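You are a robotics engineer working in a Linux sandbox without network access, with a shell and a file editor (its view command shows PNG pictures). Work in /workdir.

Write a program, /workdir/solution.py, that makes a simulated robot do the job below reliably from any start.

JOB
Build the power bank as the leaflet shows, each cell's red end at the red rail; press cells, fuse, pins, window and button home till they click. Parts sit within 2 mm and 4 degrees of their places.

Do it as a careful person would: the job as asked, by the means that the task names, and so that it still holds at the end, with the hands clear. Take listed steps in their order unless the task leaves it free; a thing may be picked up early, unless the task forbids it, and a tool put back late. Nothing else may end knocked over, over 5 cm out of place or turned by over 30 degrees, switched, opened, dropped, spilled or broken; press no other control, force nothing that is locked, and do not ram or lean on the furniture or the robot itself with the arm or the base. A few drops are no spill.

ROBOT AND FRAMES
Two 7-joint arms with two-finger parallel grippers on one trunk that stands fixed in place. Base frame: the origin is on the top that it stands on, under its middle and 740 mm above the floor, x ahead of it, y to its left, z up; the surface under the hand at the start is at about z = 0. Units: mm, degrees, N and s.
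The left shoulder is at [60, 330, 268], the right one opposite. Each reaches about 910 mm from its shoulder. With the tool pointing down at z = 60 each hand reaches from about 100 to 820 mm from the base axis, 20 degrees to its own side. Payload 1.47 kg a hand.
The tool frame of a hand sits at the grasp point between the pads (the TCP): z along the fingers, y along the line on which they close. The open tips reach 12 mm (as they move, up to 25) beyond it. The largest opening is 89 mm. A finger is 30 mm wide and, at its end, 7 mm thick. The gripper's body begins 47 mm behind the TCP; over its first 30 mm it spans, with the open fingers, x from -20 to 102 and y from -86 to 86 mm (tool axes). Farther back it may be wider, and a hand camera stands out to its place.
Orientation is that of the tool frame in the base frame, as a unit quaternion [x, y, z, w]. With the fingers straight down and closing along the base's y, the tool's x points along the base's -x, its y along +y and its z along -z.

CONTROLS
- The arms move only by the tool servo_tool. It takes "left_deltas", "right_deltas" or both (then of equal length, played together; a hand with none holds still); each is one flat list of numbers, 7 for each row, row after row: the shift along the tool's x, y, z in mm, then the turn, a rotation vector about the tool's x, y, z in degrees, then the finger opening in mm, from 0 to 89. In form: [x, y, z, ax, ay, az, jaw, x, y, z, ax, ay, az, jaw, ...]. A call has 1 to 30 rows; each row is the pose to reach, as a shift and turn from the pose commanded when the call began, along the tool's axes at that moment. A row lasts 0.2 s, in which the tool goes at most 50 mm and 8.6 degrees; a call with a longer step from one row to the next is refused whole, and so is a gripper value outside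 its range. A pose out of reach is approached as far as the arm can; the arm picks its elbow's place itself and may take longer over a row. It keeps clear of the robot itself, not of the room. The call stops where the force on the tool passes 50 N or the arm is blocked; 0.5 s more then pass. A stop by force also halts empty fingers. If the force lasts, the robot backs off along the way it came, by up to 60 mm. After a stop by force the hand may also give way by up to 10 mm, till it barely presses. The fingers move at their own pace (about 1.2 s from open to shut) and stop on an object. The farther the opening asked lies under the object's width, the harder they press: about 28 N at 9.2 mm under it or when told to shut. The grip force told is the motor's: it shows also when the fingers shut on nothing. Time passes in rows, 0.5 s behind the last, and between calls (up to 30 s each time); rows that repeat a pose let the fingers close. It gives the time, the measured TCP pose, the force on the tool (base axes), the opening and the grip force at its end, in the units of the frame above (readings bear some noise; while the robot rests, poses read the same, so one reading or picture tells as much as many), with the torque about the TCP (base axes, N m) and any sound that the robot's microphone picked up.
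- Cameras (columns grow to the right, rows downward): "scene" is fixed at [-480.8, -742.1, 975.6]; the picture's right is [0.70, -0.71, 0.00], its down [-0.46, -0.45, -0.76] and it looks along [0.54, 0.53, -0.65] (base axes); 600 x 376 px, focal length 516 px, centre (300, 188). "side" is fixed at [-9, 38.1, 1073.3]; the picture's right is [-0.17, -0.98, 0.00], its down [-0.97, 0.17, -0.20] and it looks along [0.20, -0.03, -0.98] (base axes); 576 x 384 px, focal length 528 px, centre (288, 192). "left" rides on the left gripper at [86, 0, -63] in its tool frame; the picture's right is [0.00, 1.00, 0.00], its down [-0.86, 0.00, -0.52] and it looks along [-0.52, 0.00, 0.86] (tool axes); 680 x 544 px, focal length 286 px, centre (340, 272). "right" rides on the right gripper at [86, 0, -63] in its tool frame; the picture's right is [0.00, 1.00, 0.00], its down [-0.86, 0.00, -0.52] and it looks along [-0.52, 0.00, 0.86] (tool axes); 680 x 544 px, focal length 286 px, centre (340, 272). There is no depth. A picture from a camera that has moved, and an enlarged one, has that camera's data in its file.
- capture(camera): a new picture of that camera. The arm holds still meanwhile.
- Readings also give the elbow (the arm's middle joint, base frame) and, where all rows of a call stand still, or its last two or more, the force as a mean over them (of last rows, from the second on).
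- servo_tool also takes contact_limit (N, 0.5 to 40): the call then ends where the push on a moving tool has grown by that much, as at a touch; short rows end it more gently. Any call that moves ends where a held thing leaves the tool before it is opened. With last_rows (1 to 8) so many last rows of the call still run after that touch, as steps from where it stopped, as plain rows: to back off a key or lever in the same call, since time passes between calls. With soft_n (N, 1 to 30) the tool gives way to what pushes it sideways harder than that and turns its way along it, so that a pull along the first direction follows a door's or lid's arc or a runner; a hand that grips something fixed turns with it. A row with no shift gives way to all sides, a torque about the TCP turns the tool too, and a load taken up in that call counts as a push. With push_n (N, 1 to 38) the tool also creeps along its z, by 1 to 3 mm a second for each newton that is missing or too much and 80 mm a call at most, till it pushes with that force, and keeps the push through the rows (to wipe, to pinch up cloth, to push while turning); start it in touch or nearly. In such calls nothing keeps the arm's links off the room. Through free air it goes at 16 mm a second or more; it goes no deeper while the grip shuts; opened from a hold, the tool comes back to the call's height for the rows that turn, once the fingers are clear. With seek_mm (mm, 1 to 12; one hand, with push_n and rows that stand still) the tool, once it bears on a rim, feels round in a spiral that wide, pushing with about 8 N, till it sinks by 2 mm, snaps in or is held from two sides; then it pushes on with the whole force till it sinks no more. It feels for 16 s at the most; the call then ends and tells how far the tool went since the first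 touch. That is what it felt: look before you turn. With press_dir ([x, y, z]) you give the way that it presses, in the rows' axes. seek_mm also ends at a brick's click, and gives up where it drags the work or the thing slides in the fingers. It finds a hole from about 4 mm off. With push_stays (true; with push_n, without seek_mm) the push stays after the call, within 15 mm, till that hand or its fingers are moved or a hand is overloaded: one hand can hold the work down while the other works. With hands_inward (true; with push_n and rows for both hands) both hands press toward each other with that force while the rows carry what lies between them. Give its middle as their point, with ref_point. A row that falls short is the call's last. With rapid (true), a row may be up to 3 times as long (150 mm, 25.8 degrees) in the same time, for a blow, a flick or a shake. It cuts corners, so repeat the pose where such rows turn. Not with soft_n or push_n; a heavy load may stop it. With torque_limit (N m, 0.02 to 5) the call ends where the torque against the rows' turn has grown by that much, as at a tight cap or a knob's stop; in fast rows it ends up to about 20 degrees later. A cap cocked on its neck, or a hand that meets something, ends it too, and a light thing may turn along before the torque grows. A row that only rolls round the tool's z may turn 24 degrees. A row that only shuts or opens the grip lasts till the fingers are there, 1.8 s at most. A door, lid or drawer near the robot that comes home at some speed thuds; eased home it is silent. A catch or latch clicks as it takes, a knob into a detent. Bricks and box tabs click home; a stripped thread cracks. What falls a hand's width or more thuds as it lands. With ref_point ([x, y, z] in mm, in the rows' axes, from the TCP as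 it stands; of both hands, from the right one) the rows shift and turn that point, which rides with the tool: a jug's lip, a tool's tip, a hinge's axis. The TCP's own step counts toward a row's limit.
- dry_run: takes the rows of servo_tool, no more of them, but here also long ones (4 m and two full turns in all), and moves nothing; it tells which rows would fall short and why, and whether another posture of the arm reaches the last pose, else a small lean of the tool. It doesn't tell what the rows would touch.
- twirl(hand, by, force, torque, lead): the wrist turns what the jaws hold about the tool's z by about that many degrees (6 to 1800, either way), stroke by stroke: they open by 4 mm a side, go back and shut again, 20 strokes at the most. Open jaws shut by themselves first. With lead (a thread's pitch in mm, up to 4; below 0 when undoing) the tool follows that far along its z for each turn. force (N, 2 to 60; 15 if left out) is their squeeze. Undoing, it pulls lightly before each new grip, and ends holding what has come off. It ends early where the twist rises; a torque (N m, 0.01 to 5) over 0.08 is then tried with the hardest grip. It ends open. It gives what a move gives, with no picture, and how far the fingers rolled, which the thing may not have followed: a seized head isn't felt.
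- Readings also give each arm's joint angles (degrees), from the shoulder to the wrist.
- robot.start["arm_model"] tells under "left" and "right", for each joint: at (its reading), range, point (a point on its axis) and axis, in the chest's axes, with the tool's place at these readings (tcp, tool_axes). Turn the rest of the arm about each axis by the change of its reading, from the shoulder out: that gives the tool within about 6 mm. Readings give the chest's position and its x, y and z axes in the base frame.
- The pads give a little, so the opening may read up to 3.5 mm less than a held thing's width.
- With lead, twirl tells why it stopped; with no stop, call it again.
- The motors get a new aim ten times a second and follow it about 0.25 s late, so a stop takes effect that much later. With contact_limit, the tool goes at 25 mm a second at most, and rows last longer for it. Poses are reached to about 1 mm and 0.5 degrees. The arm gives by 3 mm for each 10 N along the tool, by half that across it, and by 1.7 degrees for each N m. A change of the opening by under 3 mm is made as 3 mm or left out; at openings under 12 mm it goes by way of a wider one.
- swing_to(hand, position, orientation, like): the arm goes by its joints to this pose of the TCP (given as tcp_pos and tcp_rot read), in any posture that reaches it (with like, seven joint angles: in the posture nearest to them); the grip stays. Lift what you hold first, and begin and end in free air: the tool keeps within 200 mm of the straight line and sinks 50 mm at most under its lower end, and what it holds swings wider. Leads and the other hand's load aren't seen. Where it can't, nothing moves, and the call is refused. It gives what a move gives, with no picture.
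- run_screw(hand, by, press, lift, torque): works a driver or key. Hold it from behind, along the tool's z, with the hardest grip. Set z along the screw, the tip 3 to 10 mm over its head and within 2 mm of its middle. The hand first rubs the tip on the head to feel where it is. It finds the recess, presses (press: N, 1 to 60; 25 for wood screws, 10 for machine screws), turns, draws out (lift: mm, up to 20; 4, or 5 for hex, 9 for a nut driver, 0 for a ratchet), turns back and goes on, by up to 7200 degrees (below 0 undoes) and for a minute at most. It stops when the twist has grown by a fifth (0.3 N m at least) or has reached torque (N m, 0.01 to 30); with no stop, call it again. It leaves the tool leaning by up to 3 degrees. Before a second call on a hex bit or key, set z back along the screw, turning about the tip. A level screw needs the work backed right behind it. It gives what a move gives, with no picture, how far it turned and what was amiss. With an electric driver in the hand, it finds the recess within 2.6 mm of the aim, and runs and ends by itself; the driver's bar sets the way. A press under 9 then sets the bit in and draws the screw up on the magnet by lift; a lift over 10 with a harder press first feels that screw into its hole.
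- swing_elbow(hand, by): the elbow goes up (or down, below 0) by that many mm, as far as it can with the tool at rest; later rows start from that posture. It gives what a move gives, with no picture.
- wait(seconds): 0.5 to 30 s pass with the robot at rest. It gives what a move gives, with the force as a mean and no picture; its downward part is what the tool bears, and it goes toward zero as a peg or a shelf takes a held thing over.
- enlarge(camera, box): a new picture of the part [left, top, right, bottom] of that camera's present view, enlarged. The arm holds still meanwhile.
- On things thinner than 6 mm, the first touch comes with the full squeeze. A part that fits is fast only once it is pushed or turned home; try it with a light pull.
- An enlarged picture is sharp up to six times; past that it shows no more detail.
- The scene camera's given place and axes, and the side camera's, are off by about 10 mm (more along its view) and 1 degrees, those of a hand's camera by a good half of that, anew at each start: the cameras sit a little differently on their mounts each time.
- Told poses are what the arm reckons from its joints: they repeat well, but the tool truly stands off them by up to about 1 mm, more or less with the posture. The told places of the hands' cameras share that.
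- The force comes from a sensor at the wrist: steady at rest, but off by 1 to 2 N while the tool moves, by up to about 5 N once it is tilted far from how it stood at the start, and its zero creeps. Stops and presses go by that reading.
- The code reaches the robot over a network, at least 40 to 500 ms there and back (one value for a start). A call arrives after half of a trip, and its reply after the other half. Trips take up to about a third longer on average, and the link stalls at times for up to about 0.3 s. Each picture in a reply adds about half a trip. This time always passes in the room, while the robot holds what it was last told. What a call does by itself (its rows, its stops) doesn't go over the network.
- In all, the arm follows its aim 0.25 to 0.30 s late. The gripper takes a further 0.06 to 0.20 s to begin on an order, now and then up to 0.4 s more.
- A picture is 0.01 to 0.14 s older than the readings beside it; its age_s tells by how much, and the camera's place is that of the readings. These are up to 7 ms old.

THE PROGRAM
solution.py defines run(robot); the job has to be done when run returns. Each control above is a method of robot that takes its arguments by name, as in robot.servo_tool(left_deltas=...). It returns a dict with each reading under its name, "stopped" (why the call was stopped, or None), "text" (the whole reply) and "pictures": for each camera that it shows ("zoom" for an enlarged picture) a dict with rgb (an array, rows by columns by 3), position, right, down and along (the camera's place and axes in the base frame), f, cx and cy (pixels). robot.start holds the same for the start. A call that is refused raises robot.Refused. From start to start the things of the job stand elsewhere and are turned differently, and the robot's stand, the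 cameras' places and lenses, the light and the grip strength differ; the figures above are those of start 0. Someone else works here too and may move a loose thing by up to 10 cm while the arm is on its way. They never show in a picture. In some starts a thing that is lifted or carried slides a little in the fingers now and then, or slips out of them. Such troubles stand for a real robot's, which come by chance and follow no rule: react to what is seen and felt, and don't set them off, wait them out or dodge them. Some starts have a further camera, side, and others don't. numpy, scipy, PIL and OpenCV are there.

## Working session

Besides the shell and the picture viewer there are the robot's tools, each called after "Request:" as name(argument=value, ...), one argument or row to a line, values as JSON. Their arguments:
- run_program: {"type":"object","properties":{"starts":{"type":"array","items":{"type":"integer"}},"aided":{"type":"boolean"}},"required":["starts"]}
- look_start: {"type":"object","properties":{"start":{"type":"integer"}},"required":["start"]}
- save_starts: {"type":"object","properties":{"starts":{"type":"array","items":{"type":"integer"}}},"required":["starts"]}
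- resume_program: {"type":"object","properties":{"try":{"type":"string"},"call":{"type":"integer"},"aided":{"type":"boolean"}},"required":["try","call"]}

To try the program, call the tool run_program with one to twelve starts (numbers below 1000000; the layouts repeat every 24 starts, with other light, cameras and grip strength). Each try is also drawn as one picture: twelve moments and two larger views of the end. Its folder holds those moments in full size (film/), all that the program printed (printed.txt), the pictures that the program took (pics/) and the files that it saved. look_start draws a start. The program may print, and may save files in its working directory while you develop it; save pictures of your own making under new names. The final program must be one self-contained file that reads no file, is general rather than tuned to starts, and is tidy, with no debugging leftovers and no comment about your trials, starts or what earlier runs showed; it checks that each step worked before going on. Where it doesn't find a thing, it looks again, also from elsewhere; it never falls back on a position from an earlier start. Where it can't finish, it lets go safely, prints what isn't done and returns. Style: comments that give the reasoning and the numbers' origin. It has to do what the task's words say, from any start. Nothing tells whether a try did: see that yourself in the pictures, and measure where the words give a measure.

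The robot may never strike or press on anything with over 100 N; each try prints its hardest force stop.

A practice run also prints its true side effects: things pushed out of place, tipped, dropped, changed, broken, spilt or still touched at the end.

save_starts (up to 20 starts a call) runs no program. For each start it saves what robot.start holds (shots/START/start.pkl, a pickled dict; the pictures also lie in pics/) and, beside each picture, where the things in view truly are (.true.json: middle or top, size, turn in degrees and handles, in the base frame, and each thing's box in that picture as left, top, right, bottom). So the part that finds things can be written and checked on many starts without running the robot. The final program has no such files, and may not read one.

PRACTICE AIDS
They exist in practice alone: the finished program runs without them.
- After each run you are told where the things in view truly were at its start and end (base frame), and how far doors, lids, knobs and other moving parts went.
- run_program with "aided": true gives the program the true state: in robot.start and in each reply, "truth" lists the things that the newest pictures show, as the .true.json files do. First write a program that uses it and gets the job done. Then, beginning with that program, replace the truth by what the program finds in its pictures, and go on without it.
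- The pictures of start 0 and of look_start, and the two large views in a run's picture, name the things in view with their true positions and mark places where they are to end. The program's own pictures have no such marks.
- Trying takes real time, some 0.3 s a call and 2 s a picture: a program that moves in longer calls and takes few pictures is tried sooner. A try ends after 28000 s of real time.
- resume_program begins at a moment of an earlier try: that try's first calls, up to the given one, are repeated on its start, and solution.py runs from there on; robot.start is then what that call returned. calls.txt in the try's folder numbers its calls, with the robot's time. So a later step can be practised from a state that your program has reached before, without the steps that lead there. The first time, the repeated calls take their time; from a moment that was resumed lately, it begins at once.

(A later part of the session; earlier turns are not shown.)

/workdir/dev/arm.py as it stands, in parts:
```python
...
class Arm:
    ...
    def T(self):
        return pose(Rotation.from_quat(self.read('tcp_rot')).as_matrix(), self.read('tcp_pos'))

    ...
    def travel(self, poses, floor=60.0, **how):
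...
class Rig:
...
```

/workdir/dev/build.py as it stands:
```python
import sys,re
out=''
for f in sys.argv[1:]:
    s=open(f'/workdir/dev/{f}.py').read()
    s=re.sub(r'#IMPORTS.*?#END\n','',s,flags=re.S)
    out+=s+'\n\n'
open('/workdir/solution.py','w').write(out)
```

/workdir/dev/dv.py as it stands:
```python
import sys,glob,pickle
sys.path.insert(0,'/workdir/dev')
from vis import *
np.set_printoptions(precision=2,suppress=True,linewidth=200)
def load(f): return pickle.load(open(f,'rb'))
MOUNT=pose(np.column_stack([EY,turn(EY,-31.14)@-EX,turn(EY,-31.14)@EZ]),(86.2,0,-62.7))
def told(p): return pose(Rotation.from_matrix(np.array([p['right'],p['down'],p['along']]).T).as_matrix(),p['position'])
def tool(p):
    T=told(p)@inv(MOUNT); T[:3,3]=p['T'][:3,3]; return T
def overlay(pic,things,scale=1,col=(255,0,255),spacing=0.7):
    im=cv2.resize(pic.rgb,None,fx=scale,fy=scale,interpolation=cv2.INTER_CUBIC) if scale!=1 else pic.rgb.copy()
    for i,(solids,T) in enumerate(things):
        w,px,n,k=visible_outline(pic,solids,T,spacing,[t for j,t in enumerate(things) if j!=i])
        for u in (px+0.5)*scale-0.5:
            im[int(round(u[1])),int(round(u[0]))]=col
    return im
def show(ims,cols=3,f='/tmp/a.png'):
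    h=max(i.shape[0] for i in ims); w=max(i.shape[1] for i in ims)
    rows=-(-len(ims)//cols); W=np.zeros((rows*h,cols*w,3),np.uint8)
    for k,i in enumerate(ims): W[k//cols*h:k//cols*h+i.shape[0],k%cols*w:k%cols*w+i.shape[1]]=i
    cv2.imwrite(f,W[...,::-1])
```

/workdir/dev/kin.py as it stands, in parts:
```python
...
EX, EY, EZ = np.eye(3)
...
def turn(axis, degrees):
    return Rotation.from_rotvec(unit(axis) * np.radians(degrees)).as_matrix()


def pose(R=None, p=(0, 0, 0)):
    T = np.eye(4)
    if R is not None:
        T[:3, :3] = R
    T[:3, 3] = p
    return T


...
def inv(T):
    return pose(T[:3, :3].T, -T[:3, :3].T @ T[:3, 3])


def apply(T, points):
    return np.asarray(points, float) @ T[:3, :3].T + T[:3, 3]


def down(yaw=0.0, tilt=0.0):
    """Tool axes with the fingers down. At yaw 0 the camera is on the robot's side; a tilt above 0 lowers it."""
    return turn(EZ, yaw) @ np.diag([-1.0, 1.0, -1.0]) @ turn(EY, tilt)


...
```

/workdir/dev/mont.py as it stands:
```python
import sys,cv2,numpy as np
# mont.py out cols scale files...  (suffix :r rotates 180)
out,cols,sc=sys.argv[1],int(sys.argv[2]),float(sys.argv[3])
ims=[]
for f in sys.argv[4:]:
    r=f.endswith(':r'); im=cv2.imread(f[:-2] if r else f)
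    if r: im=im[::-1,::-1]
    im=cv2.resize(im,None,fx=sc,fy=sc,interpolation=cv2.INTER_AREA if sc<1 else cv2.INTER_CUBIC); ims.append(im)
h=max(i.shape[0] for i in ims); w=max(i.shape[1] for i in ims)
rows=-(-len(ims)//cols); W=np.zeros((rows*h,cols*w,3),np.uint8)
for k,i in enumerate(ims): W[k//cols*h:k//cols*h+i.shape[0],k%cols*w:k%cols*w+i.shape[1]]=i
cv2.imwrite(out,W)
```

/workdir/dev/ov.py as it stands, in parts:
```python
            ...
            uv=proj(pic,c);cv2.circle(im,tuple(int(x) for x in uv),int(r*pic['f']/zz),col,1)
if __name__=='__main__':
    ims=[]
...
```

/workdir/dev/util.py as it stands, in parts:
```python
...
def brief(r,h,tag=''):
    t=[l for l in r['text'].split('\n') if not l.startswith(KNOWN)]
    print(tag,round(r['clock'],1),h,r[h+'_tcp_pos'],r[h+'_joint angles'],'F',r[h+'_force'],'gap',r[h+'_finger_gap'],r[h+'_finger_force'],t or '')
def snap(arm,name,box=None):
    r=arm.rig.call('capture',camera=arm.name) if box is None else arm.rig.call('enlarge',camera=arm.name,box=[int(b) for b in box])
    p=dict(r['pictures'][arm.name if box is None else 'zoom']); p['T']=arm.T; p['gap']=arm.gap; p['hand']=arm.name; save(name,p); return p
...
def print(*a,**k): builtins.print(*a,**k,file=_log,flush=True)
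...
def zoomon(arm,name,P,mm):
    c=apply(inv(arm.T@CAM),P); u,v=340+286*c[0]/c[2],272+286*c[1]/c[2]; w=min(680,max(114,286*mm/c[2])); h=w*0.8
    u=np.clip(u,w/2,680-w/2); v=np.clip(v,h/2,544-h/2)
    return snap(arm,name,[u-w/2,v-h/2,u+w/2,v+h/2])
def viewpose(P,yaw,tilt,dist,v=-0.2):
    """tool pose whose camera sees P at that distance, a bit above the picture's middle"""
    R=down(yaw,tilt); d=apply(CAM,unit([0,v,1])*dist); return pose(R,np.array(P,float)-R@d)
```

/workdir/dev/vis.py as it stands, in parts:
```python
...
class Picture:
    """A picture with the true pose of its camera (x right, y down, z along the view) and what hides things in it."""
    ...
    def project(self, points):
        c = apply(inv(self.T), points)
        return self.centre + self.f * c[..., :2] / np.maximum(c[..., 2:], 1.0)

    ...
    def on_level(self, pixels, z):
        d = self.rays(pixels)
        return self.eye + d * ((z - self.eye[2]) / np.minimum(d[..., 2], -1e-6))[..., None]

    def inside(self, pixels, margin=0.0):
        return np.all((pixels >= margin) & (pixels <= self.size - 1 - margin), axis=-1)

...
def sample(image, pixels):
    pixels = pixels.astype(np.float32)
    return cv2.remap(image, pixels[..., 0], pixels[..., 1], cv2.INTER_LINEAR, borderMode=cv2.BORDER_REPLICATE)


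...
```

```bash
cd /workdir; cat > dev/ba.py <<'E'
from dv import *
from scipy.optimize import least_squares
X0=[(-73.2+22.4*k,24.5,3) for k in range(6)]+[(-73.2+22.4*k,-16.5,3) for k in range(6)]+[(a*96.5,b*28,14) for a in(-1,1) for b in(-1,1)]+[(68,9.5,14)]
X0=np.array(X0,float)
def patch(pic,C,c,r,res=0.1):
    g=np.arange(-r,r+1e-6,res); G=np.stack([*np.meshgrid(g+c[0],g+c[1]),np.full((len(g),)*2,c[2])],-1)
    return sample(pic.rgb,pic.project(apply(C,G))).astype(float).mean(2),G
def marks(pic,C):
    best=None; gray=cv2.GaussianBlur(pic.rgb.mean(2).astype(np.float32),(0,0),2)
    for dx in np.arange(-12,12.1,1):
        for dy in np.arange(-12,12.1,1):
            v=sample(gray,pic.project(apply(C,X0+(dx,dy,0)))[None])[0]
            v2=sample(gray,pic.project(apply(C,X0+(dx+5,dy+5,0)))[None])[0]
            s=(v[:12]-v2[:12]).sum()
            if best is None or s>best[0]: best=(s,dx,dy)
    out={}
    for i,x in enumerate(X0):
        c=x+(best[1],best[2],0); r=[7.5,5.5,5.2,3][0 if i<6 else 1 if i<12 else 2 if i<16 else 3]
        if i==16: continue
        ok=True
        for it in range(3):
            if not pic.inside(pic.project(apply(C,c)),25): ok=False;break
            I,G=patch(pic,C,c,r)
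            lo,hi=np.percentile(I,[40,97]) if i<12 else np.percentile(I,[4,60])
            m=(I>(lo+hi)/2) if i<12 else (I<(lo*0.3+hi*0.7))
            n,lab,st,ce=cv2.connectedComponentsWithStats(m.astype(np.uint8)); 
            if n<2: ok=False;break
            k=1+np.argmax(st[1:,4]); c=G[lab==k].mean(0)
        if ok: out[i]=(pic.project(apply(C,c)),st[k,4]/100)
    return out
def solve(s,Ct,hand,src,show_=False):
    fs=sorted(glob.glob(f'runs/007_start{s}/{hand}_case*.pkl')); P=[load(f) for f in fs]
    Ts=[tool(p) if src=='tcp' else told(p)@inv(MOUNT) for p in P]
    pics=[Picture(p,T@MOUNT) for p,T in zip(P,Ts)]
    obs=[marks(p,Ct) for p in pics]
    return pics,Ts,obs
if __name__=='__main__':
  data=[]
  for s,Ct in ((0,pose(turn(EZ,54),(176,-70,0))),(2,pose(turn(EZ,-90),(213,-70,0))),(3,pose(turn(EZ,-105),(192,-67,0)))):
    for hand in('right','left'):
        P=[load(f) for f in sorted(glob.glob(f'runs/007_start{s}/{hand}_case*.pkl'))]
        print(s,hand,np.array([told(p)[:3,3]-apply(tool(p),MOUNT[:3,3]) for p in P]).T.round(1).tolist())
        data.append((s,hand,Ct,P,*solve(s,Ct,hand,'tcp')))
  print('areas',[np.median([o[i][1] for d in data for o in d[6] if i in o]) for i in (0,6,12)])
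  pickle.dump(data,open('/tmp/ba.pkl','wb'))
E
python3 dev/ba.py; cat > dev/ba2.py <<'E'
from ba import *
data=pickle.load(open('/tmp/ba.pkl','rb'))
def shape(g):
    return np.array([(g[0]+g[1]*k,g[2],g[4]) for k in range(6)]+[(g[0]+g[1]*k,g[3],g[4]) for k in range(6)]+[(a*g[5],b*g[6],14) for a in(-1,1) for b in(-1,1)])
def D(v): return pose(Rotation.from_rotvec(np.radians(v[3:6])).as_matrix(),v[:3])
res={}
for src in('tcp','cam'):
  print(src)
  for s,hand,Ct,P,pics,Ts,obs in data:
    if src=='cam': Ts=[told(p)@inv(MOUNT) for p in P]
    n=len(P)
    def f(x,full=False):
        X=shape(x[:7]); M=MOUNT@D(x[7:13]); C=Ct@D(np.r_[x[13:16],0,0,x[16]]); r=[]
        for j in range(n):
            e=x[18+6*j:24+6*j]; pics[j].T=Ts[j]@D(e)@M; pics[j].f=P[j]['f']*(1+x[17]/100)
            ids=list(obs[j]); r.append(((pics[j].project(apply(C,X[ids]))-np.array([obs[j][i][0] for i in ids]))/np.where(np.array(ids)>=12,0.7,0.25)[:,None]).ravel())
        r=np.concatenate(r)
        if full: return r
        return np.concatenate([r,(x[18:].reshape(-1,6)/[.4,.4,.4,.06,.06,.06]).ravel()])
    x=np.r_[-73.2,22.4,24.5,-16.5,3,96.5,28,np.zeros(11+6*n)]
    o=least_squares(f,x,loss='soft_l1',x_scale='jac'); x=o.x
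    print(s,hand,'geo',x[:7],'mount',x[7:13],'case',x[13:17],'f%',x[17].round(2),'err',x[18:].reshape(-1,6).std(0),'med',np.median(np.abs(f(x,True))).round(2),round(o.cost))
    res[src,s,hand]=x
pickle.dump(res,open('/tmp/ba2.pkl','wb'))
E
python3 dev/ba2.py
```

```text
0 right [[0.1, 0.3, 0.4, 0.4, 0.2, -0.2, 0.1], [-0.4, 0.2, -0.1, 0.1, -0.1, -0.4, -0.5], [0.5, 0.5, 0.6, 0.8, 0.4, 0.5, 0.5]]
0 left [[-0.8, -0.6, -0.5, -1.1, -1.2, -1.1, -1.1], [-0.5, -0.4, -0.5, -0.8, -0.9, -0.3, -0.3], [-0.6, -0.6, -0.3, -0.4, -0.8, -0.8, -0.7]]
2 right [[0.1, -0.3, -0.4, -0.1, -0.1, -0.3, -0.3, -0.1], [-0.2, -0.2, -0.1, -0.3, -0.2, -0.1, -0.4, -0.2], [0.7, 0.5, 0.3, 0.4, 0.6, 0.7, 0.9, 0.4]]
2 left [[-0.4, 0.2, -0.3, -0.7, -0.3, -0.9, -0.6, -0.6], [1.2, 0.6, 0.9, 0.6, 0.8, 0.7, 0.6, 0.5], [-0.6, -0.3, -0.2, -0.7, -0.4, -0.4, -0.5, 0.3]]
3 right [[0.1, -0.0, 0.4, 0.4, 0.0, 0.5, 0.2], [-0.1, 0.1, -0.3, -0.1, 0.0, -0.2, -0.0], [0.3, 0.4, 0.3, 0.6, 0.6, 0.9, 0.7]]
3 left [[-0.4, -0.3, -0.5, -0.8, -0.8, -0.7, -0.4], [-0.9, -0.9, -1.0, -1.1, -0.7, -0.8, -1.0], [-0.4, -0.7, -0.5, -0.4, -0.6, -0.4, -0.7]]
areas [np.float64(53.989999999999995), np.float64(19.82), np.float64(28.525)]
tcp
0 right geo [-67.34  20.75  20.33 -17.32   5.84  90.17  26.17] mount [ 3.91 -1.78 15.5   0.16 -0.43  0.36] case [ 0.64  0.17 -2.2  -0.52] f% 0.25 err [0.15 0.13 0.12 0.02 0.03 0.03] med 0.49 57
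0 left geo [-46.75  14.43  14.12 -12.04   8.38  62.68  18.19] mount [ -0.97 -12.83  73.69  -0.08  -0.19   0.78] case [-0.69  0.03 -2.02 -0.28] f% 0.57 err [0.28 0.13 0.13 0.02 0.02 0.04] med 0.51 56
2 right geo [-62.65  19.27  18.9  -16.     6.42  83.78  24.3 ] mount [ 1.31 -3.82 31.31 -0.02  0.05  0.58] case [ 0.41 -0.   -2.61 -0.48] f% 0.2 err [0.1  0.1  0.15 0.01 0.01 0.01] med 0.34 33
2 left geo [-51.78  15.94  15.64 -13.23   7.72  69.24  20.09] mount [  2.91 -14.29  60.03  -0.01   0.07   0.69] case [ 0.06 -0.38 -1.4  -0.3 ] f% 0.16 err [0.1  0.2  0.16 0.02 0.01 0.01] med 0.4 41
3 right geo [-70.06  21.53  21.08 -17.9    5.46  93.57  27.13] mount [-4.63  4.65  9.66  0.47 -0.23  0.03] case [ 0.43 -0.13 -2.55 -0.16] f% 0.15 err [0.1  0.13 0.19 0.01 0.01 0.02] med 0.32 32
3 left geo [-57.13  17.57  17.22 -14.61   7.06  76.36  22.14] mount [-0.67 -6.75 48.19  0.35  0.    0.87] case [ 0.14 -0.12 -2.14 -0.03] f% 0.16 err [0.08 0.11 0.11 0.01 0.01 0.02] med 0.31 29
cam
0 right geo [-55.59  17.12  16.79 -14.3    7.27  74.43  21.6 ] mount [ 3.34 -9.21 50.48  0.16 -0.42  0.35] case [ 0.52 -0.1  -1.59 -0.5 ] f% 0.25 err [0.13 0.11 0.19 0.02 0.03 0.03] med 0.49 58
0 left geo [-32.87  10.14   9.93  -8.47  10.04  44.07  12.79] mount [ -0.7  -22.06 115.93  -0.09  -0.18   0.77] case [-1.47  0.47 -2.5  -0.26] f% 0.55 err [0.42 0.18 0.22 0.01 0.01 0.04] med 0.51 59
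2 right geo [-69.59  21.4   20.99 -17.78   5.58  93.05  26.99] mount [ 1.45  0.54 10.73 -0.04  0.05  0.58] case [ 0.62 -0.19 -2.07 -0.47] f% 0.21 err [0.07 0.05 0.15 0.01 0.01 0.01] med 0.33 32
2 left geo [-64.29  19.79  19.41 -16.42   6.2   85.97  24.94] mount [ 3.62 -7.84 23.57 -0.01  0.06  0.71] case [-0.67 -0.85 -2.92 -0.32] f% 0.11 err [0.07 0.13 0.18 0.02 0.01 0.01] med 0.4 40
3 right geo [-62.47  19.19  18.79 -15.96   6.37  83.43  24.19] mount [-4.13 -0.37 31.79  0.47 -0.22  0.02] case [ 0.4   0.15 -1.55 -0.15] f% 0.11 err [0.06 0.07 0.09 0.01 0.01 0.02] med 0.31 31
3 left geo [-65.22  20.06  19.66 -16.68   6.08  87.17  25.27] mount [-0.8  -1.73 24.63  0.36  0.01  0.86] case [ 1.13 -0.45 -3.   -0.02] f% 0.17 err [0.13 0.07 0.08 0.01 0.01 0.02] med 0.32 29
```

```bash
cd /workdir; python3 - <<'E'
import sys; sys.path.insert(0,'/workdir/dev')
from dv import *
p=load('runs/007_start2/right_case5.pkl'); pic=Picture(p,tool(p)@MOUNT)
print(pic.on_level(np.array([[88,48],[88,453]]),10))
E
cat > dev/x1.py <<'E'
def run(robot):
    rig=Rig(robot); L,R=rig.left,rig.right
    tr={t['name']:t for t in robot.start['truth']}
    C=pose(turn(EZ,-90),(213,-70,0))
    def views(a,name,P,mm,vs):
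        for k,(yaw,tilt,dist) in enumerate(vs):
            try:
                a.travel([viewpose(P,yaw,tilt,dist)],floor=40)
                for nm,PP,m in [(name,P,mm)] if not isinstance(mm,list) else mm: zoomon(a,f'{nm}{k}',PP,m)
            except (Failed,robot.Refused) as e: print('FAIL',name,yaw,tilt,e)
    L.travel([pose(down(0),(300,300,150))])
    views(R,'case',apply(C,(0,0,10)),[('cw',apply(C,(0,0,10)),240),('ca',apply(C,(68,0,10)),105),('cb',apply(C,(-70,0,10)),105)],[(0,30,160),(0,-15,210),(90,-10,260),(180,-10,230),(-90,-10,250),(45,0,320)])
    views(R,'win',(291,16,5),45,[(0,-15,230),(90,-20,240),(180,-10,210),(-90,-20,240)])
    views(R,'but',(148,19,5),40,[(180,-15,230),(90,-20,240),(135,20,180),(-90,-20,240)])
    views(R,'fuse',tr['flat fuse']['centre'],40,[(0,-15,230),(90,-20,240),(0,25,160)])
    lid=np.array(tr['power bank lid']['centre'])
    views(R,'lid',lid,[('lw',lid,240),('la',lid+(0,-65,0),105),('pw',lid+(-100,0,0),200)],[(0,25,200),(90,-5,260),(180,-5,230),(-90,-5,250)])
    R.travel([pose(down(0),(300,-400,150))])
    views(L,'tray',(240,180,5),[('tw',(260,180,5),330),('ta',(205,120,5),130),('tb',(313,250,5),130)],[(0,20,230),(180,-5,250),(90,-5,280),(-90,-5,260),(140,-15,260)])
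    views(L,'board',tr['socket board']['centre'],55,[(180,20,200),(130,-5,230),(-110,-10,250),(-150,-10,250),(-60,0,230)])
    views(L,'torch',tr['torch module']['centre'],50,[(180,20,200),(130,-5,230),(-110,-10,250),(-60,0,230)])
    for a,p,yaw in ((L,(450,330,130),180),(R,(200,-200,150),0)):
        a.travel([pose(down(yaw,20),p)]); snap(a,f'{a.name}_bg')
    brief(rig.reply,'left')
E
python3 dev/build.py kin arm util x1
```

```text
[[295.18  23.1   10.  ]
 [145.32  24.11  10.  ]]
```

Request:
run_program(
  starts=[2],
  aided=true,
)

```text
start 2: the program ran to its end; ended at 150 s after 92 calls; force stops 0; side effects: none; picture: runs/008_start2/film.png
truly, at the start (base frame, mm): power bank case middle [213.0, -70.0, 13.0], turned -90.0 degrees; socket board middle [193.0, 397.0, 8.0], turned -101.0 degrees; torch module middle [238.0, 350.0, 8.0], turned 31.0 degrees; cell pad middle [236.0, -306.0, 14.0], turned -89.0 degrees; cell pad middle [191.0, -307.0, 14.0], turned -89.0 degrees; power bank lid middle [318.0, -304.0, 18.0], turned -89.0 degrees; flat fuse middle [292.0, -56.0, 3.0], turned -19.0 degrees; round cell middle [335.0, 386.0, 9.0], turned 168.0 degrees; round cell middle [313.0, 239.0, 14.0], turned 90.0 degrees; round cell middle [313.0, 203.0, 14.0], turned -90.0 degrees; round cell middle [313.0, 167.0, 14.0], turned -90.0 degrees; round cell middle [313.0, 131.0, 14.0], turned 90.0 degrees; round cell middle [313.0, 95.0, 14.0], turned -90.0 degrees; corner pin middle [216.0, 305.0, 11.0], turned -89.0 degrees; corner pin middle [187.0, 275.0, 18.0], turned -125.0 degrees; corner pin middle [180.0, 295.0, 11.0], turned 131.0 degrees
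truly, at the end (base frame, mm): power bank case middle [213.0, -70.0, 13.0], turned -90.0 degrees; socket board middle [193.0, 397.0, 8.0], turned -101.0 degrees; torch module middle [238.0, 350.0, 8.0], turned 31.0 degrees; cell pad middle [236.0, -306.0, 14.0], turned -89.0 degrees; cell pad middle [191.0, -307.0, 14.0], turned -89.0 degrees; power bank lid middle [318.0, -304.0, 18.0], turned -89.0 degrees; flat fuse middle [292.0, -56.0, 3.0], turned -19.0 degrees; round cell middle [335.0, 386.0, 9.0], turned 168.0 degrees; round cell middle [313.0, 239.0, 14.0], turned 90.0 degrees; round cell middle [313.0, 203.0, 14.0], turned -90.0 degrees; round cell middle [313.0, 167.0, 14.0], turned -90.0 degrees; round cell middle [313.0, 131.0, 14.0], turned 90.0 degrees; round cell middle [313.0, 95.0, 14.0], turned -90.0 degrees; corner pin middle [216.0, 305.0, 11.0], turned -89.0 degrees; corner pin middle [187.0, 275.0, 18.0], turned -125.0 degrees; corner pin middle [180.0, 295.0, 11.0], turned 131.0 degrees
```

```bash
cd /workdir; cd $(ls -d runs/* | tail -1); pwd; cat log.txt; ls *.png | tr '\n' ' '; python3 ../../dev/mont.py /tmp/a.png 3 1 ca[0-4].png cb1.png
```

```text
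/workdir/runs/008_start2
FAIL but 135 20 no way for the right arm
FAIL but -90 -20 no way for the right arm
FAIL board 180 20 no way for the left arm
FAIL board -110 -10 no way for the left arm
FAIL board -150 -10 no way for the left arm
FAIL board -60 0 no way for the left arm
FAIL torch 180 20 no way for the left arm
FAIL torch -110 -10 no way for the left arm
 149.1 left [450.3, 330.2, 130.1] [-15.1, -17.1, 17.6, 159.4, 14.7, 17.4, -10.5] F [-0.2, 0.1, 0.3] gap 88.8 0.0 
board1.png but0.png but1.png ca0.png ca1.png ca2.png ca3.png ca4.png ca5.png cb0.png cb1.png cb2.png cb3.png cb4.png cb5.png cw0.png cw1.png cw2.png cw3.png cw4.png cw5.png film.png fuse0.png fuse1.png fuse2.png la0.png la1.png la2.png la3.png left_bg.png lw0.png lw1.png lw2.png lw3.png pw0.png pw1.png pw2.png pw3.png right_bg.png ta0.png ta1.png ta2.png ta3.png ta4.png tb0.png tb1.png tb2.png tb3.png tb4.png torch1.png torch3.png tw0.png tw1.png tw2.png tw3.png tw4.png win0.png win1.png win2.png win3.png 
```

View /tmp/a.png

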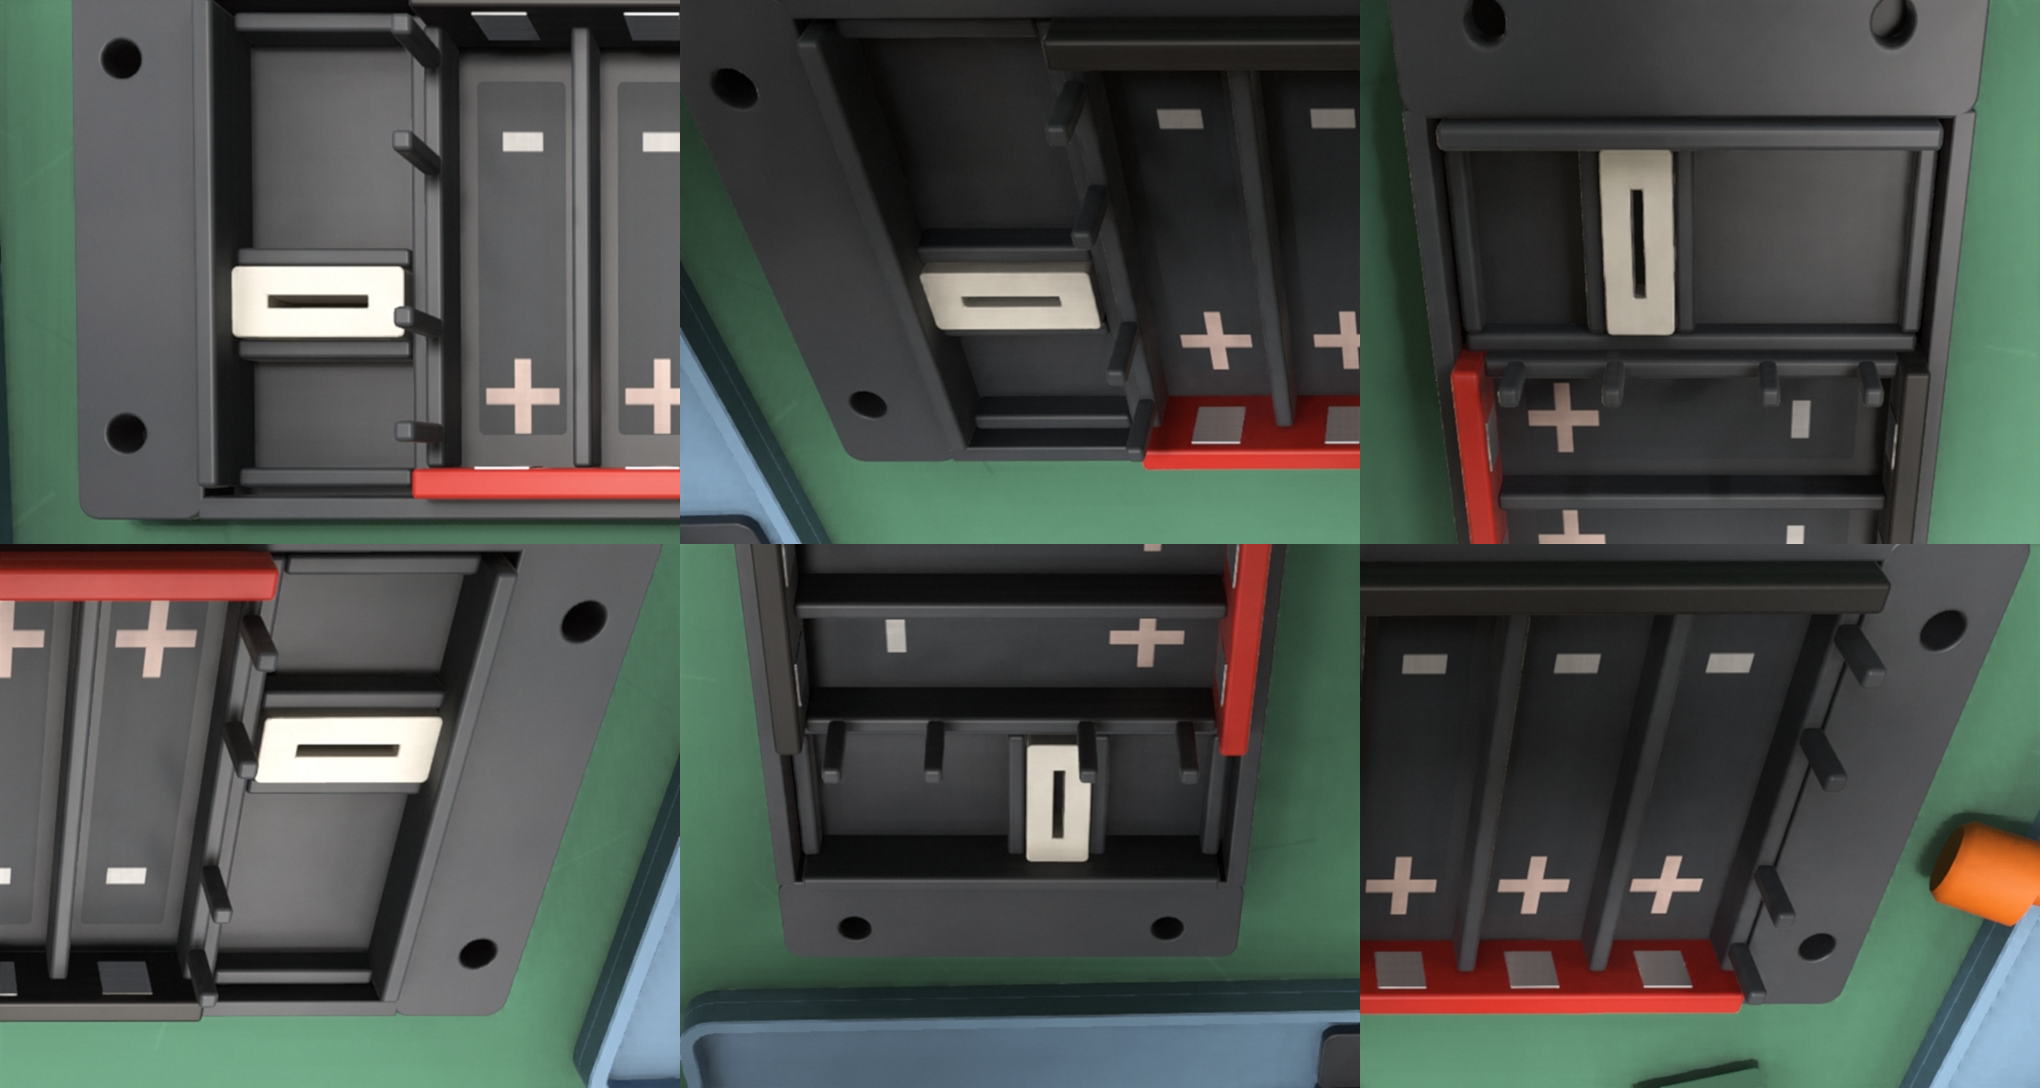

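```bash
cd /workdir/runs/008_start2; python3 ../../dev/mont.py /tmp/a.png 4 0.7 win[0-3].png but[01].png fuse[02].png board1.png torch[13].png left_bg.png; python3 ../../dev/mont.py /tmp/b.png 3 0.9 lw0.png lw2.png la1.png pw1.png ta1.png tb2.png
```

```text
(no output)
```

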